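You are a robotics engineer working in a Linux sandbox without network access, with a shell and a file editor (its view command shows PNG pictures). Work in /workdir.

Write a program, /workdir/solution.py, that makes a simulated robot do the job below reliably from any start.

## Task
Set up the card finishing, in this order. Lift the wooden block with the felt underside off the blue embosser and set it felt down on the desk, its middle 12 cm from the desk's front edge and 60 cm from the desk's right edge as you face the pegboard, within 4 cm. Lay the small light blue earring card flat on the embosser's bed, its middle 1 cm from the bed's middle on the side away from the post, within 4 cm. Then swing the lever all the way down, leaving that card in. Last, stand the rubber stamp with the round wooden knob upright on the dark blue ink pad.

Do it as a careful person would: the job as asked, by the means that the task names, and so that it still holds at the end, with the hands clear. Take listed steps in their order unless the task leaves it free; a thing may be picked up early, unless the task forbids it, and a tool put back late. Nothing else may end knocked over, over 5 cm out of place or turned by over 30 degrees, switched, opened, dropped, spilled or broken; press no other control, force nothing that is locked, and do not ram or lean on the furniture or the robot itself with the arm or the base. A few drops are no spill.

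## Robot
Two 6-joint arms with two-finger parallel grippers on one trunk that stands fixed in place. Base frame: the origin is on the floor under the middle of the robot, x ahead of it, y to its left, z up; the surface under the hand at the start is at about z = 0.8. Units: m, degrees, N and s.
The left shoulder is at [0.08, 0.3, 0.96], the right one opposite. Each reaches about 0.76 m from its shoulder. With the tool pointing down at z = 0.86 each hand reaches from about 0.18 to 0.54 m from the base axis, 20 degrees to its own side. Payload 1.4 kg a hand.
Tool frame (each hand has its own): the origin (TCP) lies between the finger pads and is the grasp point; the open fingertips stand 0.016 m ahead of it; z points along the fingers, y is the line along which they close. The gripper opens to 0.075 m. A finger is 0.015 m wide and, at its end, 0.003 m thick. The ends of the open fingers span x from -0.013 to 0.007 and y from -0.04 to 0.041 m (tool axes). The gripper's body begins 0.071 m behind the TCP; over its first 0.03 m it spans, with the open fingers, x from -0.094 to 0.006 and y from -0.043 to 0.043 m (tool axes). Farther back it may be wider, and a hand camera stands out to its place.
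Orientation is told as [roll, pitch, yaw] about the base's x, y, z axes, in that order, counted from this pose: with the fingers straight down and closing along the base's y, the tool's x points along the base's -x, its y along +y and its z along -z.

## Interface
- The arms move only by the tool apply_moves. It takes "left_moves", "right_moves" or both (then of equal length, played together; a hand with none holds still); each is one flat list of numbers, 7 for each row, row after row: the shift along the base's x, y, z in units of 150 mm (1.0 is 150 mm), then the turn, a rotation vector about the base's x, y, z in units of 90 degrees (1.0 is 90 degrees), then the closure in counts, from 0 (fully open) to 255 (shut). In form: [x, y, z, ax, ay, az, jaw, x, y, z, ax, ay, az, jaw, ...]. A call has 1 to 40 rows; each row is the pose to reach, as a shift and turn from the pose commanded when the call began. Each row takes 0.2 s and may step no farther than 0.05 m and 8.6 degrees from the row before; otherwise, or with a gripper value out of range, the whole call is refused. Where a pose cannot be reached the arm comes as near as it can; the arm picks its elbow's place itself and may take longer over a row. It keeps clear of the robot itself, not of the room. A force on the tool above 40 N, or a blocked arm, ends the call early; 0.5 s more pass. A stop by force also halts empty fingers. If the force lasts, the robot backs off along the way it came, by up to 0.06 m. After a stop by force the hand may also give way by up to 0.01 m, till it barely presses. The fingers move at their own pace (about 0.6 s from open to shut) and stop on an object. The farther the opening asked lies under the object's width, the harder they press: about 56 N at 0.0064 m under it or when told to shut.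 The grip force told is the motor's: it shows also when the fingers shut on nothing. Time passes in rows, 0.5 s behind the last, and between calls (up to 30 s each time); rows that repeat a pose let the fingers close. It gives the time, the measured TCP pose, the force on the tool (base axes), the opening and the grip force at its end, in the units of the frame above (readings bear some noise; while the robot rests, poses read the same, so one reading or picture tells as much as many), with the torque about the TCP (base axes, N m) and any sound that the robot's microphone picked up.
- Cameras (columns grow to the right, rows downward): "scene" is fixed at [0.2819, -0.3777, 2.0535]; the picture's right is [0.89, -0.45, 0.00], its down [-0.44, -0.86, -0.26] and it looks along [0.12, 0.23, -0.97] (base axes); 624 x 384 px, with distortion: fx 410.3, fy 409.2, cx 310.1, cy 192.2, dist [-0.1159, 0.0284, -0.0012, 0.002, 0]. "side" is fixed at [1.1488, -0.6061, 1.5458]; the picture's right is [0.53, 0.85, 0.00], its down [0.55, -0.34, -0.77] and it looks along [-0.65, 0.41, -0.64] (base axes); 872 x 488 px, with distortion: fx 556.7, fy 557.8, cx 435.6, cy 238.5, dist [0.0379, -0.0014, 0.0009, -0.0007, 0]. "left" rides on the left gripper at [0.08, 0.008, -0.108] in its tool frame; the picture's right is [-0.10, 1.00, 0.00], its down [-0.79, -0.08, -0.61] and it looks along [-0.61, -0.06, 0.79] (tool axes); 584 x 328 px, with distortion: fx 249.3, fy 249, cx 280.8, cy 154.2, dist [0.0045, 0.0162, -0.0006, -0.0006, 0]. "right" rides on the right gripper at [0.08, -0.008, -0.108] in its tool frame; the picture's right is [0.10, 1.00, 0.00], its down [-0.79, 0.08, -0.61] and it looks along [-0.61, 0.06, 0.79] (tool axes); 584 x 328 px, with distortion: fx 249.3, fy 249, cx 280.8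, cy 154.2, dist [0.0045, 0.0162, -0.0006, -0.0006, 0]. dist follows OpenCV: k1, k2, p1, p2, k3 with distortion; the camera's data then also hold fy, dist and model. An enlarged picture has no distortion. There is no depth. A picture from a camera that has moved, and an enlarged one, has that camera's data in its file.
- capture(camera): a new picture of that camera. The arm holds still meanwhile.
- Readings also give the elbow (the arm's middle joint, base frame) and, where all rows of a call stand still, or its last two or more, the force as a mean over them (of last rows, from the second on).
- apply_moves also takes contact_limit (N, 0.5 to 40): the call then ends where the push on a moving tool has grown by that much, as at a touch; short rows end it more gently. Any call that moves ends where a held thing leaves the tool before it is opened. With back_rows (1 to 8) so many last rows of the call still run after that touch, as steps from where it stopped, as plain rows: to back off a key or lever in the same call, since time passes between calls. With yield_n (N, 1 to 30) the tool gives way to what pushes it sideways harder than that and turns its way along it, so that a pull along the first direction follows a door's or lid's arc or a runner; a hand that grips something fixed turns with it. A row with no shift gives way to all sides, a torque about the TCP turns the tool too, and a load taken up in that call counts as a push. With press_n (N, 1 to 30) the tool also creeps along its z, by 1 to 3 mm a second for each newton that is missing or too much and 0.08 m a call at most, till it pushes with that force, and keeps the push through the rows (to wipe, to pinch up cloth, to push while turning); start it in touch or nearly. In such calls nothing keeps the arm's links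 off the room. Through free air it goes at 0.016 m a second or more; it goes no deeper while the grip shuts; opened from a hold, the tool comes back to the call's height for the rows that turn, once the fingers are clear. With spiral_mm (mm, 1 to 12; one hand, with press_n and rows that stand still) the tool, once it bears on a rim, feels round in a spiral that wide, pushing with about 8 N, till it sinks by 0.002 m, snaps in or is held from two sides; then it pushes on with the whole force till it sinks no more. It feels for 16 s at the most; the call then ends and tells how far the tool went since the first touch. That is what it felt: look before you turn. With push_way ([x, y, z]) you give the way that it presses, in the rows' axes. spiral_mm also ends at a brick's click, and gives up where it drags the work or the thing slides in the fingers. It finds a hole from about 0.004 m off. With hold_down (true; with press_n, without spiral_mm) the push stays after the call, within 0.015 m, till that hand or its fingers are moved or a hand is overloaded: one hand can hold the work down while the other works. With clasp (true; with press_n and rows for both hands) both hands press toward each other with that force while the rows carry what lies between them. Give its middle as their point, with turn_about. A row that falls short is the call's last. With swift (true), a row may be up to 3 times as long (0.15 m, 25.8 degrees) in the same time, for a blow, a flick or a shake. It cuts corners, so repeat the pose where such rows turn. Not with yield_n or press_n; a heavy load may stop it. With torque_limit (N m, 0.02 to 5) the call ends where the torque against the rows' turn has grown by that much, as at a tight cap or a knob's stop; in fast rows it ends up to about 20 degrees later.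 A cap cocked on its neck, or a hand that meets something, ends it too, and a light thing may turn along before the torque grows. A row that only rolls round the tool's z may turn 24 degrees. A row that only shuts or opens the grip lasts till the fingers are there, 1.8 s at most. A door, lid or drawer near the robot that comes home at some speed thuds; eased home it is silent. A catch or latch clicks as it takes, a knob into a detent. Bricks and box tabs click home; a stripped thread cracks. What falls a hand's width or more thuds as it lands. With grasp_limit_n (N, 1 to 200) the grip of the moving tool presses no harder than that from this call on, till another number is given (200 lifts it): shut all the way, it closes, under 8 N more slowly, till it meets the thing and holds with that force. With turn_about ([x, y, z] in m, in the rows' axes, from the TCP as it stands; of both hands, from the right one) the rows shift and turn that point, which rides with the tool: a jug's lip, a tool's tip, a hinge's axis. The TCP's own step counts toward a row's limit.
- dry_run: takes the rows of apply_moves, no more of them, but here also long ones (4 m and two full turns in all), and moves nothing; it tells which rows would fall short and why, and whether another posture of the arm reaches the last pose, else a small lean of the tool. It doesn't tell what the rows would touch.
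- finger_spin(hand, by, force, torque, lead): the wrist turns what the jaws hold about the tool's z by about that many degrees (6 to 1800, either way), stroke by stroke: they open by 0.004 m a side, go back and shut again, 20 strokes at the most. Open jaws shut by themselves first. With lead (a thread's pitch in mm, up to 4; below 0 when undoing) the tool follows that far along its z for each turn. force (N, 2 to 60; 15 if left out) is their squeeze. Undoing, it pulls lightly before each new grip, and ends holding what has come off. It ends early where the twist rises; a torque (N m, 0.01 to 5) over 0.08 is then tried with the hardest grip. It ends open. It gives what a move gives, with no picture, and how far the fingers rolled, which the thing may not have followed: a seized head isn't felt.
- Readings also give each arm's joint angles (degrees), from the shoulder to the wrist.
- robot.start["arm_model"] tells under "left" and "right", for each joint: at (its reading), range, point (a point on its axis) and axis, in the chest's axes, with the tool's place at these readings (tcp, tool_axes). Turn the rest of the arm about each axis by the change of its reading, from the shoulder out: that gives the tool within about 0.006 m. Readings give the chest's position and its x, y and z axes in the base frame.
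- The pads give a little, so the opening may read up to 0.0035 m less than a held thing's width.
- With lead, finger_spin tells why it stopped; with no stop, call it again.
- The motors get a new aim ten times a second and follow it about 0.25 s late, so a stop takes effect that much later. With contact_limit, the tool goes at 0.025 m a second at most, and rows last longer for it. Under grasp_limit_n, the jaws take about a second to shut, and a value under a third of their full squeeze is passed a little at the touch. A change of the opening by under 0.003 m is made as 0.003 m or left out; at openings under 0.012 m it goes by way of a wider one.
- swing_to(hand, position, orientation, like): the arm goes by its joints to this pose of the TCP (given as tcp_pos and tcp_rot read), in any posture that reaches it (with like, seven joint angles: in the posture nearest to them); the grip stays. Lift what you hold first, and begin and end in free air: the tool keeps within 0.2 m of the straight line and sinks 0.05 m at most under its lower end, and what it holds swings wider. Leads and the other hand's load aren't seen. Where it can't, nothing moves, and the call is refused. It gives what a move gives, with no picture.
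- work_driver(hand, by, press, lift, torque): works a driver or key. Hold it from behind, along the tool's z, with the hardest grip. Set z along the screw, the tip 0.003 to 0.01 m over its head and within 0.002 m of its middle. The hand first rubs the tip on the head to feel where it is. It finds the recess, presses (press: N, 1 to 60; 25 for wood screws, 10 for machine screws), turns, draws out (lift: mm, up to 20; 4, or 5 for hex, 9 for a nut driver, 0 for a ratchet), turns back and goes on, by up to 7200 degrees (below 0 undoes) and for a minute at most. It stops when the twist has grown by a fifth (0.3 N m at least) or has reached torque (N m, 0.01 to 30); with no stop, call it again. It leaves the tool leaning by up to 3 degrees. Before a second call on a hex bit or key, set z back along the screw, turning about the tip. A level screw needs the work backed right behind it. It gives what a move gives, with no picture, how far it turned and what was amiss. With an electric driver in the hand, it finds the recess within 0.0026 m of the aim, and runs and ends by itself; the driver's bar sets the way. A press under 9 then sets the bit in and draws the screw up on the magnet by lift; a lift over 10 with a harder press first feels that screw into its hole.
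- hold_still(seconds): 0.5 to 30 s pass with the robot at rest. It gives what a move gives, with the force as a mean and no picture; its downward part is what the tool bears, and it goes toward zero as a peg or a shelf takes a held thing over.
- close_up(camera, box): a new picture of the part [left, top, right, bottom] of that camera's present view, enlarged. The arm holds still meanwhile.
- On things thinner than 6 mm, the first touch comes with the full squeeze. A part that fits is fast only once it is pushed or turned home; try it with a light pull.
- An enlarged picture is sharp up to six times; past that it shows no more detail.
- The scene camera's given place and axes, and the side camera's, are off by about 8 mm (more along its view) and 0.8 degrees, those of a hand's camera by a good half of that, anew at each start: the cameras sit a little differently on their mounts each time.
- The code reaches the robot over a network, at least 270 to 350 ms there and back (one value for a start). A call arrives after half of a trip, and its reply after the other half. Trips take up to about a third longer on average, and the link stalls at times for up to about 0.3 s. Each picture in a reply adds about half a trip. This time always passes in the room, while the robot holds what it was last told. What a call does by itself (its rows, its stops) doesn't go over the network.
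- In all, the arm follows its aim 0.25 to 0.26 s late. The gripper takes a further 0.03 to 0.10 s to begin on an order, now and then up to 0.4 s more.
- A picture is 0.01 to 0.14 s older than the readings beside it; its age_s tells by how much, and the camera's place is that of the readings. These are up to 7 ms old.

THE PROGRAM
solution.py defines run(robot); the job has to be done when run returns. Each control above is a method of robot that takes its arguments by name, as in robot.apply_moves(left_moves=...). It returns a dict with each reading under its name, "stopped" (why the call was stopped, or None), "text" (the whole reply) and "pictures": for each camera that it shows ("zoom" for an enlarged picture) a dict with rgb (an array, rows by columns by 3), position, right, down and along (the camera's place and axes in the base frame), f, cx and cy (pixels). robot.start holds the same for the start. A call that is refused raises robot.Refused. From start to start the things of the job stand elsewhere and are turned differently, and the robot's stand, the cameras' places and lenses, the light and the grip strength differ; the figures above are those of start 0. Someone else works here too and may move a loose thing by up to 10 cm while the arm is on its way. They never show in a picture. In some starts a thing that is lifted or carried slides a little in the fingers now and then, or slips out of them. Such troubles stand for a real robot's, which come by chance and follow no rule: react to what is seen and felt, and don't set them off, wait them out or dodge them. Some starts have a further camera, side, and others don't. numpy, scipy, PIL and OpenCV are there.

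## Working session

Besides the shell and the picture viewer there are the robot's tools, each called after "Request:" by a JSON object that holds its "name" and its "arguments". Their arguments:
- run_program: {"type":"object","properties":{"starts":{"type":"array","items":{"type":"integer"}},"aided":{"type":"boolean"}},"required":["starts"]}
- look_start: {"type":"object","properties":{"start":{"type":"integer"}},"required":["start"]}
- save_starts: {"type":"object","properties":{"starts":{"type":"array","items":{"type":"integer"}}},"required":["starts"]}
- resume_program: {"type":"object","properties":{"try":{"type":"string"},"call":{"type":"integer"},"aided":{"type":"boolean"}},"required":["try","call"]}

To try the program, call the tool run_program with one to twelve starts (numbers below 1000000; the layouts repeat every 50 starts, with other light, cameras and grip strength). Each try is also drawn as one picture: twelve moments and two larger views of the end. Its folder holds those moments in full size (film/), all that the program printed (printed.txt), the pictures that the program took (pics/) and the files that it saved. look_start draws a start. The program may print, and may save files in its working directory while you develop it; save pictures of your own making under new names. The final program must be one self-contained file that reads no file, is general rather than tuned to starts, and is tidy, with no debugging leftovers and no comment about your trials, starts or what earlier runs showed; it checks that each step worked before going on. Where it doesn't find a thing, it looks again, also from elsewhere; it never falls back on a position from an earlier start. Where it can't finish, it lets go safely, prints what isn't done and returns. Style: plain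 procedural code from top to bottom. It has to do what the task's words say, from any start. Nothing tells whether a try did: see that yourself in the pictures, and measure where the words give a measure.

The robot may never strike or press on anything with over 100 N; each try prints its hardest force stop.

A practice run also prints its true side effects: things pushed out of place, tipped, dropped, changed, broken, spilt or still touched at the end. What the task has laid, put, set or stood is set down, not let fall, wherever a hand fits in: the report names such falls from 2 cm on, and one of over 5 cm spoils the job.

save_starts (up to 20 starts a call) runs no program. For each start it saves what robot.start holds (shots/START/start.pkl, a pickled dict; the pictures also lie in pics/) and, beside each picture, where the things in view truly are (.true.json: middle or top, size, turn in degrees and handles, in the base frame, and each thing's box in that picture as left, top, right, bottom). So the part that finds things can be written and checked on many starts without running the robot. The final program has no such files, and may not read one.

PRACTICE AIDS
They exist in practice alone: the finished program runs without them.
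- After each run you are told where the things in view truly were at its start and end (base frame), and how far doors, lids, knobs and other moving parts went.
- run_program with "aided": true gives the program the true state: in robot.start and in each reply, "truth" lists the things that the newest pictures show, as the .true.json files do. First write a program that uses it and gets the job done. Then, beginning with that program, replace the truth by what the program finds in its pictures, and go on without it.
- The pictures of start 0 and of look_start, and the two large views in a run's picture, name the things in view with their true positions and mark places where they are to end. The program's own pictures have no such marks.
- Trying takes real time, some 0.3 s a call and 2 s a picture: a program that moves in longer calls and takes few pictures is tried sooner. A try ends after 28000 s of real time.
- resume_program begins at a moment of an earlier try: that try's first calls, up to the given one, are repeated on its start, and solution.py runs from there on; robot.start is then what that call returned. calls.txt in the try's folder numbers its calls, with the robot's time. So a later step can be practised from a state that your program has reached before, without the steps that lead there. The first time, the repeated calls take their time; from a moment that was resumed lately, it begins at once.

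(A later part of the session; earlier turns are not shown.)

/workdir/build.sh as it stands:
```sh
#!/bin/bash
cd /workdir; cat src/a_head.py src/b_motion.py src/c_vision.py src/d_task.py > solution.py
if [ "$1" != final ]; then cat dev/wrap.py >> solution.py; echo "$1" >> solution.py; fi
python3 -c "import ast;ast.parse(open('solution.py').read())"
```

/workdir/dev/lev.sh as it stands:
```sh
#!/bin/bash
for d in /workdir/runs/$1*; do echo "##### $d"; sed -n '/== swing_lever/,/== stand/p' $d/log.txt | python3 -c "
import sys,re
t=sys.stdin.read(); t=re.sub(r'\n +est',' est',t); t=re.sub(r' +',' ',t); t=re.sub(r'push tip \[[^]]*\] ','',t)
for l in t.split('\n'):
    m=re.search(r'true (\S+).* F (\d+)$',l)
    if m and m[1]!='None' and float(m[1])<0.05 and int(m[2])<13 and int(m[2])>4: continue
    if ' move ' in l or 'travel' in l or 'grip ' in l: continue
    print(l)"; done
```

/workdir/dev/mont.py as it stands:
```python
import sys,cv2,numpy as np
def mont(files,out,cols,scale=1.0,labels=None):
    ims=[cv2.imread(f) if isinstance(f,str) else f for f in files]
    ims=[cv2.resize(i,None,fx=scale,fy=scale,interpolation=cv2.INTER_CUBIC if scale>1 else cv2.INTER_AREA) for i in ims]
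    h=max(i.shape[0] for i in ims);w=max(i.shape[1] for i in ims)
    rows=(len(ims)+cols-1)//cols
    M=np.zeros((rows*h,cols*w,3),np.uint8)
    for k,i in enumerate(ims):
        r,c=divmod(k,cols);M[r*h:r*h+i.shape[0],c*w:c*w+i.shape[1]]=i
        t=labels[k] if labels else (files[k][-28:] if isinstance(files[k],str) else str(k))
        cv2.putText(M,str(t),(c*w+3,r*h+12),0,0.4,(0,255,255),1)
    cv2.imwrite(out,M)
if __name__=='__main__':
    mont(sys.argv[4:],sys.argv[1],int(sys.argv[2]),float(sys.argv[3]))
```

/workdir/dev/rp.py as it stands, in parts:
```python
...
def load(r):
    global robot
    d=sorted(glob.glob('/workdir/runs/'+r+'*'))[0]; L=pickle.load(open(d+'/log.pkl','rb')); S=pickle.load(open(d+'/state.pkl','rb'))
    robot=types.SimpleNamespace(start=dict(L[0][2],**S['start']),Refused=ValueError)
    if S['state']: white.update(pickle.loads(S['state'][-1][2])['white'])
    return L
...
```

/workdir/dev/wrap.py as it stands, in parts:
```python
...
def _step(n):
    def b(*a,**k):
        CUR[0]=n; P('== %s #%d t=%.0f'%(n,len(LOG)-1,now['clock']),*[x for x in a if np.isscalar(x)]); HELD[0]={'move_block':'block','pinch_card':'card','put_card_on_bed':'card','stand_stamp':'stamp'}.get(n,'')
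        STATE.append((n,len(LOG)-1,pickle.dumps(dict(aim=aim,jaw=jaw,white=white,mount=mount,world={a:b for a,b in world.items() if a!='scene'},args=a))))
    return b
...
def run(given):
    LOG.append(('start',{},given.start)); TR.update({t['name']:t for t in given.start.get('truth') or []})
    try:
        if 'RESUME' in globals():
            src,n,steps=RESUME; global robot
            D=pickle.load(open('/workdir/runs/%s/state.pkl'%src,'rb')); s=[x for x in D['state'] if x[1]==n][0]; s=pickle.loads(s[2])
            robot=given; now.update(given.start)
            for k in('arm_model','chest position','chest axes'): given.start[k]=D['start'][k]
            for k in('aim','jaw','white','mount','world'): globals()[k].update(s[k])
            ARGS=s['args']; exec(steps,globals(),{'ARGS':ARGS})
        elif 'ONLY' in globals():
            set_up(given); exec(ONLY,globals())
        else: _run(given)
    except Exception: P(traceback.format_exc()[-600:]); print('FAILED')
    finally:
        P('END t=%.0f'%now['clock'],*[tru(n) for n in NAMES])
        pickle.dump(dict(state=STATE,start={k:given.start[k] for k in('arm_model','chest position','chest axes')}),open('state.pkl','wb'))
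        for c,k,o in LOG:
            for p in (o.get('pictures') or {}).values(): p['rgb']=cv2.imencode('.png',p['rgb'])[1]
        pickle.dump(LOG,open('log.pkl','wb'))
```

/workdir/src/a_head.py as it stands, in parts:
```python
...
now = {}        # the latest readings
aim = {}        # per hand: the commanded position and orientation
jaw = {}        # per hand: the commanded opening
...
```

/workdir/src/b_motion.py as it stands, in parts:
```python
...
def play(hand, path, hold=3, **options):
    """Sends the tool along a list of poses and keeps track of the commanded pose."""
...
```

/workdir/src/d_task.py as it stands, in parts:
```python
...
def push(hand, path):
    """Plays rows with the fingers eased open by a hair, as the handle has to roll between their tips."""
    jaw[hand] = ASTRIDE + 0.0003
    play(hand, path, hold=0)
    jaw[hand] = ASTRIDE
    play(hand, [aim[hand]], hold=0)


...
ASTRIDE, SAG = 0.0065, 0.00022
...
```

Request:
{"name": "run_program", "arguments": {"starts": [0,8,20], "aided": true}}

```text
start 0: the program ran to its end; ended at 147 s after 69 calls; force stops 0; side effects: none; picture: runs/022_start0/film.png
truly, at the start (base frame, m): felt wiping block middle [0.545, -0.045, 0.829], turned -90.0 degrees; desk front top [0.48, -0.05, 0.8], turned -90.0 degrees; earring card middle [0.431, -0.15, 0.8], turned -35.0 degrees; embosser bed top [0.56, 0.0, 0.812], turned -90.0 degrees; embosser lever middle [0.584, 0.0, 0.88], turned to -0.0 degrees (shut 0.0, open 45.0); rubber stamp middle [0.478, 0.204, 0.839], turned 108.0 degrees; ink pad middle [0.38, 0.093, 0.807], turned 147.0 degrees; blue jar lid middle [0.665, 0.315, 0.867], turned -90.0 degrees; blue bead jar middle [0.665, 0.315, 0.835], turned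 -90.0 degrees; red jar lid middle [0.665, 0.24, 0.867], turned -90.0 degrees; red bead jar middle [0.665, 0.24, 0.835], turned -90.0 degrees; white jar lid middle [0.665, 0.39, 0.867], turned -90.0 degrees; white bead jar middle [0.665, 0.39, 0.835], turned -90.0 degrees; bangle middle [0.67, 0.48, 0.803], turned -90.0 degrees; card embosser middle [0.565, 0.0, 0.821], turned -90.0 degrees; wide shallow drawer middle [0.543, -0.039, 0.698], slid to 0.0 (shut 0.0, open 0.36)
truly, at the end (base frame, m): felt wiping block middle [0.469, -0.238, 0.817], turned -91.0 degrees; desk front top [0.48, -0.05, 0.8], turned -90.0 degrees; earring card middle [0.431, -0.15, 0.8], turned -35.0 degrees; embosser bed top [0.56, 0.0, 0.812], turned -90.0 degrees; embosser lever middle [0.584, 0.0, 0.88], turned to -0.0 degrees (shut 0.0, open 45.0); rubber stamp middle [0.478, 0.204, 0.839], turned 108.0 degrees; ink pad middle [0.38, 0.093, 0.807], turned 147.0 degrees; card embosser middle [0.565, 0.0, 0.821], turned -90.0 degrees; wide shallow drawer middle [0.543, -0.039, 0.698], slid to 0.0 (shut 0.0, open 0.36); red jar lid middle [0.665, 0.24, 0.867], turned -90.0 degrees; red bead jar middle [0.665, 0.24, 0.835], turned -90.0 degrees; blue jar lid middle [0.665, 0.315, 0.867], turned -90.0 degrees; blue bead jar middle [0.665, 0.315, 0.835], turned -90.0 degrees; pliers middle [0.808, -0.222, 0.808], turned -82.0 degrees; resin pendant middle [0.78, 0.24, 0.803], turned 0.0 degrees; index card middle [0.895, -0.06, 0.801], turned -90.0 degrees
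truly, parts that move: embosser lever turns from 0 (shut) to 45 (open) degrees: -0 at the start, -0 to 20 on the way, -0 at the end; wide shallow drawer slides from 0 (shut) to 360 (open) mm: 0 at the start, 0 to 0 on the way, 0 at the end; right top drawer slides from 0 (shut) to 360 (open) mm: 0 at the start, 0 to 0 on the way, 0 at the end; tare key slides from 0 (shut) to 2 (open) mm: -0 at the start, -0 to -0 on the way, -0 at the end; spray bottle trigger turns from 0 (shut) to 20 (open) degrees: -0 at the start, -0 to -0 on the way, -0 at the end
FAILED

start 8: the program ran to its end; ended at 128 s after 65 calls; force stops 0; side effects: embosser lever is still touched; picture: runs/022_start8/film.png
truly, at the start (base frame, m): felt wiping block middle [0.545, -0.095, 0.829], turned -90.0 degrees; desk front top [0.48, -0.1, 0.8], turned -90.0 degrees; earring card middle [0.432, -0.2, 0.8], turned -142.0 degrees; embosser bed top [0.56, -0.05, 0.812], turned -90.0 degrees; embosser lever middle [0.584, -0.05, 0.88], turned to -0.0 degrees (shut 0.0, open 45.0); rubber stamp middle [0.542, 0.149, 0.839], turned -165.0 degrees; ink pad middle [0.374, 0.089, 0.807], turned -58.0 degrees; blue jar lid middle [0.665, 0.265, 0.867], turned -90.0 degrees; white jar lid middle [0.665, 0.34, 0.867], turned -90.0 degrees; blue bead jar middle [0.665, 0.265, 0.835], turned -90.0 degrees; white bead jar middle [0.665, 0.34, 0.835], turned -90.0 degrees; red jar lid middle [0.665, 0.19, 0.867], turned -90.0 degrees; red bead jar middle [0.665, 0.19, 0.835], turned -90.0 degrees; card embosser middle [0.565, -0.05, 0.821], turned -90.0 degrees; bangle middle [0.67, 0.43, 0.803], turned -90.0 degrees; wide shallow drawer middle [0.543, -0.089, 0.698], slid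 to 0.0 (shut 0.0, open 0.36)
truly, at the end (base frame, m): felt wiping block middle [0.449, -0.3, 0.817], turned -91.0 degrees; desk front top [0.48, -0.1, 0.8], turned -90.0 degrees; earring card middle [0.432, -0.2, 0.8], turned -142.0 degrees; embosser bed top [0.559, -0.05, 0.812], turned -90.0 degrees; embosser lever middle [0.582, -0.05, 0.88], turned to -0.0 degrees (shut 0.0, open 45.0); rubber stamp middle [0.542, 0.149, 0.839], turned -165.0 degrees; ink pad middle [0.374, 0.089, 0.807], turned -58.0 degrees; card embosser middle [0.564, -0.05, 0.821], turned -90.0 degrees; wide shallow drawer middle [0.543, -0.089, 0.698], slid to 0.0 (shut 0.0, open 0.36); red jar lid middle [0.665, 0.19, 0.867], turned -90.0 degrees; red bead jar middle [0.665, 0.19, 0.835], turned -90.0 degrees; blue jar lid middle [0.665, 0.265, 0.867], turned -90.0 degrees; pliers middle [0.808, -0.272, 0.808], turned -82.0 degrees; blue bead jar middle [0.665, 0.265, 0.835], turned -90.0 degrees; resin pendant middle [0.78, 0.19, 0.803], turned 0.0 degrees; index card middle [0.895, -0.11, 0.801], turned -90.0 degrees
truly, parts that move: embosser lever turns from 0 (shut) to 45 (open) degrees: -0 at the start, -0 to 15.4 on the way, -0 at the end; wide shallow drawer slides from 0 (shut) to 360 (open) mm: 0 at the start, 0 to 0 on the way, 0 at the end; tare key slides from 0 (shut) to 2 (open) mm: -0 at the start, -0 to -0 on the way, -0 at the end; right top drawer slides from 0 (shut) to 360 (open) mm: 0 at the start, 0 to 0 on the way, 0 at the end; counter plus key slides from 0 (shut) to 2 (open) mm: -0 at the start, -0 to -0 on the way, -0 at the end; spray bottle trigger turns from 0 (shut) to 20 (open) degrees: -0 at the start, -0 to -0 on the way, -0 at the end
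FAILED

start 20: the program ran to its end; ended at 124 s after 59 calls; force stops 0; side effects: embosser lever is still touched; picture: runs/022_start20/film.png
truly, at the start (base frame, m): felt wiping block middle [0.445, -0.045, 0.829], turned -90.0 degrees; desk front top [0.38, -0.05, 0.8], turned -90.0 degrees; earring card middle [0.51, -0.172, 0.8], turned 176.0 degrees; embosser bed top [0.46, 0.0, 0.812], turned -90.0 degrees; embosser lever middle [0.484, 0.0, 0.88], turned to -0.0 degrees (shut 0.0, open 45.0); rubber stamp middle [0.432, 0.203, 0.839], turned 148.0 degrees; ink pad middle [0.327, 0.051, 0.807], turned -177.0 degrees; blue jar lid middle [0.565, 0.315, 0.867], turned -90.0 degrees; blue bead jar middle [0.565, 0.315, 0.835], turned -90.0 degrees; red jar lid middle [0.565, 0.24, 0.867], turned -90.0 degrees; red bead jar middle [0.565, 0.24, 0.835], turned -90.0 degrees; white jar lid middle [0.565, 0.39, 0.867], turned -90.0 degrees; white bead jar middle [0.565, 0.39, 0.835], turned -90.0 degrees; bangle middle [0.57, 0.48, 0.803], turned -90.0 degrees; index card middle [0.565, -0.52, 0.801], turned -90.0 degrees; resin pendant middle [0.68, 0.295, 0.803], turned 0.0 degrees
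truly, at the end (base frame, m): felt wiping block middle [0.365, -0.251, 0.817], turned -91.0 degrees; desk front top [0.38, -0.05, 0.8], turned -90.0 degrees; earring card middle [0.51, -0.172, 0.8], turned 176.0 degrees; embosser bed top [0.457, 0.002, 0.812], turned -91.0 degrees; embosser lever middle [0.481, 0.002, 0.88], turned to -0.0 degrees (shut 0.0, open 45.0); rubber stamp middle [0.432, 0.203, 0.839], turned 148.0 degrees; ink pad middle [0.327, 0.051, 0.807], turned -177.0 degrees; card embosser middle [0.462, 0.002, 0.821], turned -91.0 degrees; wide shallow drawer middle [0.443, -0.039, 0.698], slid to 0.0 (shut 0.0, open 0.36); red jar lid middle [0.565, 0.24, 0.867], turned -90.0 degrees; red bead jar middle [0.565, 0.24, 0.835], turned -90.0 degrees; blue jar lid middle [0.565, 0.315, 0.867], turned -90.0 degrees; blue bead jar middle [0.565, 0.315, 0.835], turned -90.0 degrees; pliers middle [0.708, -0.222, 0.808], turned -82.0 degrees; resin pendant middle [0.68, 0.24, 0.803], turned 0.0 degrees; index card middle [0.795, -0.06, 0.801], turned -90.0 degrees
truly, parts that move: embosser lever turns from 0 (shut) to 45 (open) degrees: -0 at the start, -0 to 7.5 on the way, -0 at the end; wide shallow drawer slides from 0 (shut) to 360 (open) mm: 0 at the start, 0 to 0 on the way, 0 at the end; right top drawer slides from 0 (shut) to 360 (open) mm: 0 at the start, 0 to 0 on the way, 0 at the end; tare key slides from 0 (shut) to 2 (open) mm: -0 at the start, -0 to -0 on the way, -0 at the end; counter plus key slides from 0 (shut) to 2 (open) mm: -0 at the start, -0 to -0 on the way, -0 at the end; spray bottle trigger turns from 0 (shut) to 20 (open) degrees: -0 at the start, -0 to -0 on the way, -0 at the end
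FAILED
```

```bash
cd /workdir; dev/lev.sh 022
```

```text
##### /workdir/runs/022_start0
== swing_lever #34 t=91
 #38 right sees embosser [570 -3 790] y-5 tilt 0 4 a0.81 v0.94 err [5 -3 -10] yaw -5
 #43 right sees embosser [571 -5 789] y-5 tilt 0 4 a0.82 v0.75 err [6 -5 -11] yaw -5
 #45 right sees embosser [572 -5 790] y-5 tilt -0 4 a0.78 v0.62 err [7 -5 -10] yaw -5
 #49 true -0.0 [616 0] F [-5 -2 1] dq [-1 3 1] g 6.9 0 est 2.0 slid -0.8 F 4
 #59 true 0.0 [616 0] F [-1 -2 12] dq [4 7 4] g 7.3 2 est 3.7 slid -0.3 F 14
 #61 true 2.2 [616 0] F [ 1 0 14] dq [3 8 5] g 7.3 3 est 5.8 slid -0.4 F 16
 #63 true 7.3 [616 0] F [ 1 1 16] dq [3 8 5] g 7.9 6 est 10.4 slid -0.2 F 18
 #65 true 12.5 [616 0] F [-1 0 14] dq [5 6 4] g 7.6 8 est 15.1 slid 0.2 F 18
 #67 true 14.6 [616 0] F [ 0 -2 16] dq [4 6 5] g 7.3 5 est 17.0 slid 1.0 F 18
#69 STOPPED stopped in row 1 (right hand): the held thing left the tool; the commanded pose is now the measured one
ress_lever(hand, embosser)
 ~~~~~~~~~~~^^^^^^^^^^^^^^^^
 File "solution.py", line 945, in press_lever
 push(hand, line(hand, *command(force, angle), 0.012))
 ~~~~^^^^^^^^^^^^^^^^^^^^^^^^^^^^^^^^^^^^^^^^^^^^^^^^^
 File "solution.py", line 1090, in g
 r=f(*a,**k)
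 File "solution.py", line 926, in push
 play(hand, [aim[hand]], hold=0)
 ~~~~^^^^^^^^^^^^^^^^^^^^^^^^^^^
 File "solution.py", line 192, in play
 raise RuntimeError(reply['stopped'])
RuntimeError: stopped in row 1 (right hand): the held thing left the tool; the commanded pose is now the measured one

END t=147 card[431 -150 800] y-35 t0 block[469 -238 817] y-91 t0 pad[380 93 807] y147 t0 stamp[478 204 839] y108 t0 embosser[565 0 821] y-90 t0

##### /workdir/runs/022_start20
== swing_lever #31 t=80
 #35 right sees embosser [468 -3 796] y-5 tilt -1 4 a0.66 v0.91 err [3 -3 -4] yaw -5
 #37 right sees embosser [467 -6 797] y-5 tilt 0 3 a0.77 v0.65 err [2 -6 -3] yaw -5
 #40 right sees embosser [469 -7 793] y-4 tilt 0 3 a0.75 v0.63 err [4 -7 -7] yaw -4
 #44 true -0.0 [516 0] F [-3 -1 2] dq [1 2 2] g 5.9 1 est 0.3 slid 1.0 F 4
 #54 true 0.3 [516 0] F [ 2 1 13] dq [3 5 6] g 6.2 3 est 1.3 slid 1.7 F 14
 #56 true 1.8 [516 0] F [-1 1 14] dq [3 5 7] g 6.6 5 est 2.8 slid 1.6 F 16
 #58 true 7.5 [516 0] F [ 0 0 14] dq [3 5 8] g 6.7 5 est 7.6 slid 1.3 F 18
#59 STOPPED stopped in row 1 (right hand): the held thing left the tool; the commanded pose is now the measured one
done, slid = press_lever(hand, embosser)
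 ~~~~~~~~~~~^^^^^^^^^^^^^^^^
 File "solution.py", line 945, in press_lever
 push(hand, line(hand, *command(force, angle), 0.012))
 ~~~~^^^^^^^^^^^^^^^^^^^^^^^^^^^^^^^^^^^^^^^^^^^^^^^^^
 File "solution.py", line 1090, in g
 r=f(*a,**k)
 File "solution.py", line 924, in push
 play(hand, path, hold=0)
 ~~~~^^^^^^^^^^^^^^^^^^^^
 File "solution.py", line 192, in play
 raise RuntimeError(reply['stopped'])
RuntimeError: stopped in row 1 (right hand): the held thing left the tool; the commanded pose is now the measured one

END t=124 card[510 -172 800] y176 t0 block[365 -251 817] y-91 t0 pad[327 51 807] y-177 t0 stamp[432 203 839] y148 t0 embosser[462 2 821] y-91 t0

##### /workdir/runs/022_start8
== swing_lever #30 t=76
 #34 right sees embosser [558 -49 801] y4 tilt 1 -2 a0.79 v0.70 err [-7 1 1] yaw 4
 #36 right sees embosser [560 -49 801] y3 tilt -0 -2 a0.79 v0.67 err [-5 1 1] yaw 3
 #39 right sees embosser [560 -50 801] y4 tilt 1 -2 a0.82 v0.65 err [-5 0 1] yaw 4
 #43 true -0.0 [616 -50] F [-4 -2 1] dq [0 2 1] g 6.9 0 est 0.3 slid -0.1 F 4
 #53 true -0.0 [616 -50] F [ 0 0 13] dq [2 6 6] g 6.4 3 est 1.8 slid 1.1 F 14
 #55 true 0.7 [616 -50] F [ 1 0 15] dq [3 6 7] g 6.7 3 est 2.5 slid 0.7 F 16
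 #57 true 4.9 [616 -50] F [-2 -1 15] dq [3 6 8] g 7.1 6 est 6.5 slid 0.6 F 18
 #59 true 6.6 [616 -50] F [ 1 0 16] dq [4 5 7] g 7.4 7 est 8.4 slid 0.7 F 18
 #61 true 11.0 [616 -50] F [-1 -1 16] dq [4 5 8] g 6.9 5 est 12.5 slid 0.7 F 20
 #63 true 12.2 [616 -50] F [-4 -1 16] dq [4 5 7] g 6.9 5 est 13.6 slid 1.1 F 20
#65 STOPPED stopped in row 1 (right hand): the held thing left the tool; the commanded pose is now the measured one
ress_lever(hand, embosser)
 ~~~~~~~~~~~^^^^^^^^^^^^^^^^
 File "solution.py", line 945, in press_lever
 push(hand, line(hand, *command(force, angle), 0.012))
 ~~~~^^^^^^^^^^^^^^^^^^^^^^^^^^^^^^^^^^^^^^^^^^^^^^^^^
 File "solution.py", line 1090, in g
 r=f(*a,**k)
 File "solution.py", line 926, in push
 play(hand, [aim[hand]], hold=0)
 ~~~~^^^^^^^^^^^^^^^^^^^^^^^^^^^
 File "solution.py", line 192, in play
 raise RuntimeError(reply['stopped'])
RuntimeError: stopped in row 1 (right hand): the held thing left the tool; the commanded pose is now the measured one

END t=128 card[432 -200 800] y-142 t0 block[449 -300 817] y-91 t0 pad[374 89 807] y-58 t0 stamp[542 149 839] y-165 t0 embosser[564 -50 821] y-90 t0
```

```bash
cd /workdir; python3 - <<'E'
s=open('src/d_task.py').read()
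s=s.replace('''    jaw[hand] = ASTRIDE + 0.0003
    play(hand, path, hold=0)
    jaw[hand] = ASTRIDE
    play(hand, [aim[hand]], hold=0)
''','''    jaw[hand] = ASTRIDE + 0.0008
    play(hand, path, hold=1)
''')
open('src/d_task.py','w').write(s)
E
python3 - <<'E'
exec(open('/workdir/dev/rp.py').read())
for r,a in (('022_start0',62),('022_start8',58),('022_start20',53)):
    L=load(r); print(r,[(L[i][1]['right_moves'][6],L[i][2]['right_finger_gap'],L[i][2]['right_gripper_force']) for i in range(a,len(L))])
E
./build.sh "RESUME=('022_start%d'%{34:0,30:8,31:20}[N],N,'swing_lever()')" ; cat > dev/res.sh <<'E'
#!/bin/bash
# res.sh RUN STEP 'code' : builds a program that resumes RUN_start* at the first start of STEP; prints the call numbers
cd /workdir; ./build.sh "$(cat dev/x.py 2>/dev/null)
RESUME=('$1','$2','''$3''')"
for d in runs/$1*; do echo "$(basename $d) $(grep -m1 "== $2 " $d/log.txt) offset $(( $(wc -l < $d/calls.txt) - $(python3 -c "import pickle;print(len(pickle.load(open('$d/log.pkl','rb')))-1)") ))"; done
E
chmod +x dev/res.sh; python3 - <<'E'
s=open('/workdir/dev/wrap.py').read()
old=s[s.index("            src,n,steps=RESUME"):s.index("            robot=given; now.update")]
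s=s.replace(old,'''            src,n,steps=RESUME; global robot; import glob
            Ds=[pickle.load(open(f,'rb')) for f in glob.glob('/workdir/runs/%s*/state.pkl'%src)]
            C=[(D,pickle.loads(x[2])) for D in Ds for x in D['state'] if x[0]==n]
            D,s=min(C,key=lambda c:abs(c[1].get('clock',0)-given.start['clock']) if 'clock' in c[1] else np.abs(np.subtract(c[1]['world']['embosser']['at'][:2],TR['card embosser']['centre'][:2])).sum())
''')
s=s.replace("dict(aim=aim,jaw=jaw,","dict(clock=now['clock'],aim=aim,jaw=jaw,")
open('/workdir/dev/wrap.py','w').write(s)
E
dev/res.sh 022 swing_lever 'swing_lever()'
```

```text
022_start0 [(232.0, 0.0079, 5.9), (233.0, 0.0079, 5.8), (232.0, 0.0069, 5.9), (233.0, 0.0076, 7.6), (232.0, 0.0073, 5.7), (233.0, 0.0073, 5.4), (232.0, 0.0066, 2.8), (233.0, 0.0059, 0.0)]
022_start8 [(232.0, 0.0074, 7.3), (233.0, 0.0074, 7.3), (232.0, 0.0069, 4.7), (233.0, 0.0069, 5.2), (232.0, 0.0069, 4.8), (233.0, 0.0069, 5.2), (232.0, 0.0067, 3.9), (233.0, 0.0062, 1.1)]
022_start20 [(232.0, 0.0062, 3.2), (233.0, 0.0062, 2.8), (232.0, 0.0066, 5.4), (233.0, 0.0066, 5.0), (232.0, 0.0067, 5.4), (233.0, 0.0067, 5.1), (232.0, 0.0059, 1.4)]
022_start0 == swing_lever #34 t=91 offset 0
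022_start20 == swing_lever #31 t=80 offset 0
022_start8 == swing_lever #30 t=76 offset 0
```

```bash
cd /workdir && cat build.sh && ls . dev src && wc -l src/* && cat src/d_task.py
```

```text
#!/bin/bash
cd /workdir; cat src/a_head.py src/b_motion.py src/c_vision.py src/d_task.py > solution.py
if [ "$1" != final ]; then cat dev/wrap.py >> solution.py; echo "$1" >> solution.py; fi
python3 -c "import ast;ast.parse(open('solution.py').read())"
.:
build.sh
dev
pics
runs
shots
solution.py
src
start0

dev:
col.py
data.py
e1.py
e2.py
e3.py
e4.py
fric.py
gains.py
geo.py
kin.py
lev.sh
lib0.py
m1.png
m2.png
m_embosser.png
m_stamp.png
mont.py
ov.py
res.sh
rp.py
search.py
show.py
summ.py
t1.py
t2.py
t3.py
t4.py
t5.py
t6.py
t7.py
vis.py
wrap.py
x1.py

src:
a_head.py
b_motion.py
c_vision.py
d_task.py
  119 src/a_head.py
  226 src/b_motion.py
  268 src/c_vision.py
  451 src/d_task.py
 1064 total
# ---------------------------------------------------------------- finding things

def capture(camera):
    return read_colours(call('capture', camera=camera)['pictures'][camera], camera)


def front_x(y):
    point, way = world['front']
    return point[0] + (y - point[1]) * way[0] / way[1]


def read_layout():
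    """Finds the desk's edges and the things in the fixed camera's last picture."""
    picture = dict(world['scene'], position=world['scene']['position'] + world['shift'])
    front = desk_edge(picture, np.array([0.3, 0.6, DESK_Z]), heading(-90), 1.3, 0.2)
    if front is None:
        raise RuntimeError("the desk's front edge is not in sight")
    world['front'] = front
    world['right'] = desk_edge(picture, np.array([front_x(-0.85) + 0.02, -0.85, DESK_Z]),
                               np.cross(UP, front[1]), 0.35, 0.3) or world.get('right')
    middle = np.array([front_x(0) + 0.19, 0, DESK_Z])
    world['embosser'] = locate(picture, 'embosser', middle, (0.16, 0.4))
    if world['embosser'] is None:
        raise RuntimeError('the embosser is not in sight')
    world['pad'] = locate(without(picture, 'embosser'), 'pad', middle, (0.19, 0.55))
    block = locate(picture, 'block', placed(world['embosser'], BED_Z * UP), 0.08)
    if block is None or box_distance(block['at'], ['embosser']) > 0.005:
        block = locate(picture, 'block', middle - [0, 0.2, 0], (0.17, 0.25))
    world['block'] = block
    world['stamp'] = locate(without(picture, 'block'), 'stamp', middle + [0, 0.2, 0], (0.17, 0.3))
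    world['card'] = locate(without(picture, 'embosser', 'pad'), 'card', middle - [0.02, 0.25, 0], (0.18, 0.45))


def survey():
    for hand in ('left', 'right'):
        park(hand)
    world['scene'] = capture('scene')
    read_layout()


def known(name):
    if not world.get(name):
        raise RuntimeError(f'the {name} is not in sight')
    return world[name]


def look(hand, name, reach=0.12, height_doubt=0.008):
    """Finds a thing with the hand's camera, near where it was last seen."""
    picture = capture(hand)
    masked = without(picture, 'embosser', 'pad') if name == 'card' else picture
    world[name] = locate(masked, name, known(name)['at'], reach, height_doubt)
    return known(name), picture


def close_in(hand, name, grasp_pose, back=0.08):
    """Looks at a thing from behind its grasp pose till the hand stands in line with it; gives that pose."""
    position, rot = grasp_pose(known(name))
    travel(hand, position - back * rot[:, 2], rot)
    for distance in (0.6 * back, None, None, None):
        position, rot = grasp_pose(look(hand, name)[0])
        here, turned = pose(hand)
        aside = np.linalg.norm(np.cross(position - here, rot[:, 2]))
        if distance is None and aside < 0.012 and np.linalg.norm(turn_vector(rot @ turned.T)) < 8:
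            return position, rot
        if aside > 0.025:
            rise(hand, here[2] + 0.03)
            travel(hand, position - back * rot[:, 2], rot)
        else:
            move(hand, position - 0.6 * back * rot[:, 2], rot)
    raise RuntimeError(f'the {name} does not hold still')


def begin():
    """First look round; lines the fixed camera up with the right hand's."""
    survey()
    seen = world['embosser']['at']
    rot = choose('right', [seen + [-0.07, -0.08, 0.1]], [down(50, lean) for lean in (15, 25, 35)], OPEN, BOXES, 0.05)
    travel('right', seen + [-0.07, -0.08, 0.1] - 0.05 * rot[:, 2], rot)
    world['shift'] = world['shift'] + (look('right', 'embosser', 0.06)[0]['at'] - seen) * [1, 1, 0]
    read_layout()
    for y in (-0.6, -0.68):
        if not world['right']:
            travel('right', np.array([front_x(y) + 0.03, y, DESK_Z + 0.2]), down(-50, 10))
            world['right'] = desk_edge(capture('right'), np.array([front_x(y) + 0.02, -0.88, DESK_Z]),
                                       np.cross(UP, world['front'][1]), 0.3, 0.2)
    if not world['right']:
        raise RuntimeError("the desk's right edge is not in sight")


# ---------------------------------------------------------------- the block

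def block_goal():
    """12 cm from the desk's front edge and 60 cm from its right edge."""
    point, way = world['front']
    return point + way * (way @ (world['right'][0] - point) - 0.6) + 0.12 * np.cross(UP, way)


def block_grasp(block):
    yaw = half_turn(block['yaw'] - 60) + 60
    orientations = [down(yaw + flip, lean) for flip in (0, -180) for lean in (45, 30, 55, 15, 0)]
    rot = choose('right', [at_height(block['at'], DESK_Z + BED_Z + 0.027)], orientations, 0.065, ['embosser', 'stamp'])
    return block['at'] + 0.027 * UP + 0.007 * rot[:, 0] * [1, 1, 0], rot


def move_block():
    hand, goal = 'right', block_goal()
    if apart(known('block')['at'], goal) < 0.02:
        return
    if world['card'] and apart(world['card']['at'], goal) < 0.085:
        slide_card_near_edge()
        survey()
    grip(hand, 0.065)
    position, rot = close_in(hand, 'block', block_grasp)
    move(hand, position, rot, step=0.01, within=0.005)
    grip(hand, 0, force=30)
    if not holds(hand, 0.039):
        raise RuntimeError('the fingers missed the block')
    offset = pose(hand)[0] - world['block']['at']
    twist = next((twist for twist in (0, 30, -30, 60, -60, 90, -90)
                  if solve(hand, goal + offset, turn([0, 0, twist]) @ rot)[1] > 5), 0)
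    target, target_rot = goal + turn([0, 0, twist]) @ offset, turn([0, 0, twist]) @ rot
    lifted = pose(hand)[0] + 0.014 * UP
    move(hand, lifted, rot, step=0.006, within=0.005)
    via = way_round(lifted, target, ['pad', 'stamp'], 0.055)
    move(hand, at_height(via, lifted[2]), target_rot, step=0.02)
    move(hand, target + 0.014 * UP, target_rot, step=0.015, within=0.005)
    set_down(hand, target, target_rot)
    grip(hand, 0.065)
    world['block'] = dict(at=goal, yaw=world['block']['yaw'] + twist)
    survey()
    if apart(known('block')['at'], block_goal()) > 0.025:
        raise RuntimeError('the block is not at its place')


# ---------------------------------------------------------------- the card

PINCH_Y = -0.57     # beside the robot, where the right hand has room in front of the desk


def pad_on(point, rot):
    """The TCP that brings the lowest spot of the shut fingertips to a point."""
    return point - rot @ (TIP + [0.002, 0, 0])


def drag(hand, point, shift, rot, within):
    """Presses the shut fingertips lightly on a point of the card and draws it along."""
    press = dict(hold=0, press_n=3, push_way=[0, 0, -1])
    move(hand, pad_on(point, rot) + 0.008 * UP, rot, step=0.012, within=0.004)
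    start_aim = aim[hand][0]
    try:
        play(hand, [aim[hand]] * 8, **press)
        start = fingertip(hand)
        if abs(start[2] - point[2]) > 0.015:
            raise RuntimeError('the fingertips did not land on the card')
        for gain in (1, 0.7, 0.7, 0.7, 0.7, 0.7, 0.7):
            left = (start + shift - fingertip(hand)) * [1, 1, 0]
            if np.linalg.norm(left) < within:
                break
            play(hand, line(hand, aim[hand][0] + gain * left, aim[hand][1], 0.015), **press)
        slack = start_aim + (fingertip(hand) - start) * [1, 1, 0]
        play(hand, line(hand, slack + 0.006 * UP, aim[hand][1], 0.015), hold=0)
    finally:
        play(hand, line(hand, aim[hand][0] + 0.07 * UP, aim[hand][1], 0.02), hold=0)
        reset_aim(hand)


def fingertip(hand):
    position, rot = pose(hand)
    return position + rot @ TIP


def slide_card_near_edge():
    """The card is too thin to be picked off the desk, so it is first slid to the front edge."""
    hand = 'right'
    grip(hand, 0)
    for _ in range(12):
        card = known('card')['at']
        goal = np.array([front_x(PINCH_Y) + 0.05, PINCH_Y, card[2]])
        if abs(card[1] - goal[1]) < 0.035 and card[0] < goal[0] + 0.025:
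            return
        yaws = (0, -30, 30, 60, 90) if card[1] > -0.4 else (-45, 0)
        ahead = card + np.clip(way_round(card, goal, BOXES, 0.055) - card, -0.2, 0.2)
        rot = choose(hand, [card + 0.016 * UP, ahead + 0.016 * UP],
                     [down(yaw, lean) for yaw in yaws for lean in range(0, 60, 8)], 0, ['embosser', 'stamp'])
        travel(hand, pad_on(card, rot) - 0.06 * rot[:, 2], rot)
        seen = look(hand, 'card')[0]['at']
        if apart(seen, card) > 0.03:
            continue
        shift = ahead - at_height(seen, ahead[2])
        drag(hand, seen - 0.006 * shift / np.linalg.norm(shift), shift, rot, 0.012)
        world['card']['at'] = seen + shift
    raise RuntimeError('the card does not follow the fingers')


def slide_card_over_edge():
    """Slides the card till a part of it juts out; gives how far inside the edge its middle lies."""
    hand = 'right'
    rot = down(-90)
    for _ in range(6):
        near = known('card')['at']
        travel(hand, np.array([max(near[0], front_x(near[1]) + 0.05), near[1] - 0.01, DESK_Z + 0.08]), rot)
        card, picture = look(hand, 'card')
        if abs(card['at'][1] - PINCH_Y) > 0.06:
            raise RuntimeError('the card has been moved')
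        edge = desk_edge(levelled(picture, card), np.array([front_x(card['at'][1]), card['at'][1] + 0.04, card['at'][2]]),
                         heading(-90), 0.2, 0.045)
        if edge is None:
            raise RuntimeError("the desk's edge is not in sight")
        inward = np.cross(UP, edge[1])
        inside = (card['at'] - edge[0]) @ inward
        extent = ((placed(card, SHAPES['card'][0][1]) - card['at']) @ inward).max()
        wanted = np.clip(extent - 0.019, 0.006, 0.011)
        if inside < wanted + 0.0035:
            return inside
        shift = -inward * (inside - wanted if inside < 0.06 else inside - 0.035)
        drag(hand, card['at'] + 0.009 * inward, shift, rot, 0.002)
        card['at'] = card['at'] + shift
    raise RuntimeError('the card does not come over the edge')


def pinch_card(inside):
    """Takes the jutting part by its faces; gives the card's corners in the tool frame."""
    hand, rot = 'right', sideways(10, 12)
    grip(hand, 0.036)
    travel(hand, known('card')['at'] + [-0.04, 0, 0.11], rot)
    for height in (0.075, None):
        card, picture = look(hand, 'card', 0.07, 0.02)
        corners = placed(card, SHAPES['card'][0][1])
        jut = np.maximum(card['at'][0] - inside - corners[:, 0], 0) + 1e-6
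        target = np.array([card['at'][0] - inside - 0.017, np.average(corners[:, 1], weights=jut), card['at'][2] + 0.006])
        if height:
            rot = turn([*np.clip(card['tilt'], -7, 7), 0]) @ rot
            move(hand, target + [-0.015, 0, height], rot)
    move(hand, target + [-0.04, 0, 0.045], rot)
    move(hand, target - 0.035 * heading(10), rot, step=0.012, within=0.004)
    move(hand, target, rot, step=0.006, within=0.003)
    grip(hand, 0, force=20)
    level = turn([0, 0, 10]) @ sideways(0, 0)
    held = (corners - at_height(pose(hand)[0], card['at'][2])) @ level
    move(hand, target + [0.005, 0, 0.018], rot, step=0.006)
    move(hand, target + [0.06, 0, 0.035], sideways(10, 25), step=0.012)
    if not holds(hand, 0):
        raise RuntimeError('the fingers missed the card')
    return held


def put_card_on_bed(held):
    hand, dip = 'right', 30
    length = held[:, 2].max()
    spot = placed(world['embosser'], CARD_SPOT)
    carry_z = DESK_Z + 0.028 + length * np.sin(np.radians(45))
    block = known('block')['at']
    move(hand, np.array([front_x(PINCH_Y) + 0.14, PINCH_Y + 0.04, carry_z]), sideways(-5, 45), step=0.02)
    move(hand, np.array([block[0] + 0.07, block[1] - 0.05, carry_z]), sideways(15, 45), step=0.025)
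    yaw = world['embosser']['yaw'] + 42
    move(hand, at_height(spot + [-0.035, -0.09, 0], carry_z + 0.005), sideways(yaw, 38), step=0.02)
    embosser, _ = look(hand, 'embosser')
    level = turn([*embosser['tilt'], 0])
    flat = held.mean(axis=0) @ sideways(yaw, 0).T
    far_end = placed(embosser, CARD_SPOT) - flat + length * heading(yaw)
    rot = sideways(yaw, dip)
    target = far_end - length * rot[:, 2]
    move(hand, target - 0.03 * heading(yaw) + 0.012 * UP, level @ rot, step=0.012)
    move(hand, target + 0.008 * UP, level @ rot, step=0.008, within=0.004)
    move(hand, target - 0.002 * UP, level @ rot, step=0.004)
    if not holds(hand, 0):
        raise RuntimeError('the card slipped out of the fingers')
    grip(hand, 0.022)
    tip = fingertip(hand)
    steep = level @ sideways(yaw, 55)
    move(hand, tip - 0.028 * heading(yaw) + 0.003 * UP - steep @ TIP, steep, step=0.004)
    world['card'] = dict(at=placed(embosser, CARD_SPOT), yaw=0)
    rise(hand, DESK_Z + 0.11)


def lay_card():
    slide_card_near_edge()
    put_card_on_bed(pinch_card(slide_card_over_edge()))
    capture('right')


# ---------------------------------------------------------------- the lever

def over_handle(hand, tip, yaw, angle):
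    """The orientation for pushing on the lever at this angle: the fingers close along it.

    The hand leans as little as it can across the handle's ridge; while the
    load is still light, it gains reach by leaning along the ridge instead.
    """
    side = np.sign(shoulder(hand)[1])
    cant = np.interp(angle, (0, 30), (18, -3))
    roll = min(90, side * (bearing(hand, tip + [0, 0.047 * side, 0]) - yaw) + 108 + 0.35 * cant)
    for lean in range(0, 45):
        rot = turn([0, 0, yaw]) @ turn([0, -lean, 0]) @ turn([-side * cant, 0, 0]) @ down(side * roll)
        angles, room = solve(hand, tip + 0.008 * UP - rot @ TIP, rot)
        if room > 0 and angles[3] > 30:
            return rot
    raise RuntimeError('the lever is out of reach')


def pushing(hand, tip, rot, force):
    """The pose to command, so far beyond the real one that the soft joints push with this force."""
    angles = solve(hand, tip - rot @ TIP, rot)[0]
    _, _, axes, points = chain(hand, angles)
    return chain(hand, angles + np.degrees(np.cross(axes, tip - points) @ force / STIFFNESS))[:2]


def push(hand, path):
    """Plays rows with the fingers eased open by a hair, as the handle has to roll between their tips."""
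    jaw[hand] = ASTRIDE + 0.0008
    play(hand, path, hold=1)


def press_lever(hand, embosser):
    """Pushes harder and harder till the lever stands at its stop, then lets it come back gently.

    Gives whether it got there, and how far the fingertips have slid outward on the handle.
    """
    pivot, axis = placed(embosser, PIVOT), heading(embosser['yaw'] - 90)
    arm = fingertip(hand) - pivot

    def command(force, angle):
        tip = pivot + turn(np.clip(angle, 0, 48) * axis) @ arm
        way = turn(np.interp(angle, (0, 30), (-4, 3)) * axis) @ -UP
        return pushing(hand, tip, over_handle(hand, tip, embosser['yaw'], angle), force * way)

    force, angle, harder, stalls, done = 4, 0, False, 0, False
    while force < 40:
        force += 2 * harder
        push(hand, line(hand, *command(force, angle), 0.012))
        offset = fingertip(hand) + SAG * force * UP - pivot
        offset -= (offset - arm) @ axis * axis
        gain = np.degrees(np.arctan2(np.cross(arm, offset) @ axis, arm @ offset)) - angle
        angle, slid = angle + gain, np.linalg.norm(offset) - np.linalg.norm(arm)
        P('      est %.1f slid %.1f F %d'%(angle,slid*1e3,force))
        if force > 12 and now[hand + '_contact_force'][2] < 0.25 * force:
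            reset_aim(hand)
            return False, slid
        stalls = stalls + 1 if harder and gain < 1.8 else 0
        done = angle < 50 and (stalls >= 1 and angle > 41 or stalls >= 2 and angle > 38)
        if done or abs(slid) > 0.012 or angle >= 50:
            break
        harder = gain < 2.5
    way_back = [command(force * share, back) for share, back in np.linspace((0.8, angle), (0.42, 0), 24)]
    push(hand, way_back + [command(force * share, 0) for share in np.linspace(0.35, -0.1, 6)])
    return done, slid


ASTRIDE, SAG = 0.0065, 0.00022


def swing_lever():
    """Two fingertips astride the handle's ridge push nearly straight down, so the embosser can't slide."""
    hand = 'left' if known('embosser')['at'][1] > 0.025 else 'right'
    park('right' if hand == 'left' else 'left')
    grip(hand, ASTRIDE)
    inward = 0
    for _ in range(1):
        ridge = placed(world['embosser'], RIDGE)
        rot = over_handle(hand, ridge + 0.04 * UP, world['embosser']['yaw'], 0)
        travel(hand, ridge + 0.04 * UP - rot @ TIP, rot)
        for height in (0.02, 0.012, -0.004):
            embosser, _ = look(hand, 'embosser', 0.12 if height > 0.015 else 0.02)
            ridge = placed(embosser, RIDGE + [inward, 0, 0])
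            rot = over_handle(hand, ridge + max(height, 0.012) * UP, embosser['yaw'], 0)
            move(hand, ridge + height * UP - rot @ TIP, rot, step=0.008, within=0.002 if height > 0 else None)
        capture(hand)
        done, slid = press_lever(hand, embosser)
        tip = at_height(fingertip(hand), ridge[2] + 0.025)
        rot = over_handle(hand, tip, embosser['yaw'], 0)
        push(hand, line(hand, aim[hand][0] + tip - rot @ TIP - pose(hand)[0], rot, 0.015))
        reset_aim(hand)
        P('REACHED',done,slid)


# ---------------------------------------------------------------- the stamp

def stamp_plan(stamp):
    """An orientation to take the knob in, and the twist that lines the stamp up with the pad."""
    knob, over_pad = stamp['at'] + KNOB_Z * UP, at_height(known('pad')['at'], DESK_Z + PAD_Z + KNOB_Z)
    twist = half_turn(world['pad']['yaw'] - stamp['yaw'])
    middle = (bearing('left', knob) + bearing('left', over_pad) - twist) / 2
    for lean, change in itertools.product(range(10, 55, 8), (0, 20, -20, 40, -40)):
        try:
            rot = choose('left', [knob], [down(middle + change, lean)], 0.055, ['embosser'])
            choose('left', [over_pad], [turn([0, 0, twist]) @ rot], 0.055, ['embosser'])
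            return rot, twist
        except RuntimeError:
            continue
    raise RuntimeError('no way to carry the stamp to the pad')


KNOB_Z, PAD_Z = 0.061, 0.015


def stand_stamp():
    hand = 'left'
    survey()
    grip(hand, 0.055)
    position, rot = close_in(hand, 'stamp', lambda stamp: (stamp['at'] + KNOB_Z * UP, stamp_plan(stamp)[0]))
    move(hand, position, rot, step=0.01, within=0.004)
    grip(hand, 0, force=30)
    if not holds(hand, 0.029):
        raise RuntimeError('the fingers missed the stamp')
    stamp, pad = world['stamp'], world['pad']
    offset = rot.T @ (pose(hand)[0] - stamp['at'])
    carry_z = pose(hand)[0][2] - stamp['at'][2] + DESK_Z + PAD_Z + 0.014
    move(hand, at_height(pose(hand)[0], carry_z), rot, step=0.008)
    for _ in range(3):
        target_rot = turn([0, 0, half_turn(pad['yaw'] - stamp['yaw'])]) @ rot
        here = pose(hand)[0]
        via = way_round(here, at_height(pad['at'], carry_z), ['embosser'], 0.04)
        if apart(via, pad['at']) > 0.05:
            move(hand, via, turn(turn_vector(target_rot @ rot.T) / 2) @ rot, step=0.02)
            here = via
        expected = pad['at']
        move(hand, at_height(expected + 0.05 * (here - expected) / max(apart(here, expected), 0.05), carry_z), target_rot, step=0.02)
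        world['stamp'] = dict(at=pose(hand)[0] - target_rot @ offset, yaw=pad['yaw'])
        pad, _ = look(hand, 'pad')
        if apart(pad['at'], expected) < 0.04:
            break
    target = pad['at'] + PAD_Z * UP + target_rot @ offset
    move(hand, target + 0.012 * UP, target_rot, step=0.012, within=0.003)
    set_down(hand, target, target_rot)
    grip(hand, 0.055)
    move(hand, pose(hand)[0] - 0.06 * target_rot[:, 2], target_rot, step=0.012)
    world['stamp'] = dict(at=pad['at'] + PAD_Z * UP, yaw=pad['yaw'])
    look(hand, 'stamp')


# ---------------------------------------------------------------- the job

def set_up(given):
    global robot
    robot = given
    for state in (now, aim, jaw, white, mount, world):
        state.clear()
    now.update(robot.start)
    world['shift'] = np.zeros(3)
    for hand in ('left', 'right'):
        aim[hand], jaw[hand] = pose(hand), OPEN
    for camera, picture in robot.start['pictures'].items():
        white[camera] = desk_colour(picture['rgb'])
        read_colours(picture, camera)


def run(given):
    set_up(given)
    for step in (begin, move_block, lay_card, swing_lever, stand_stamp):
        step()
    survey()
```

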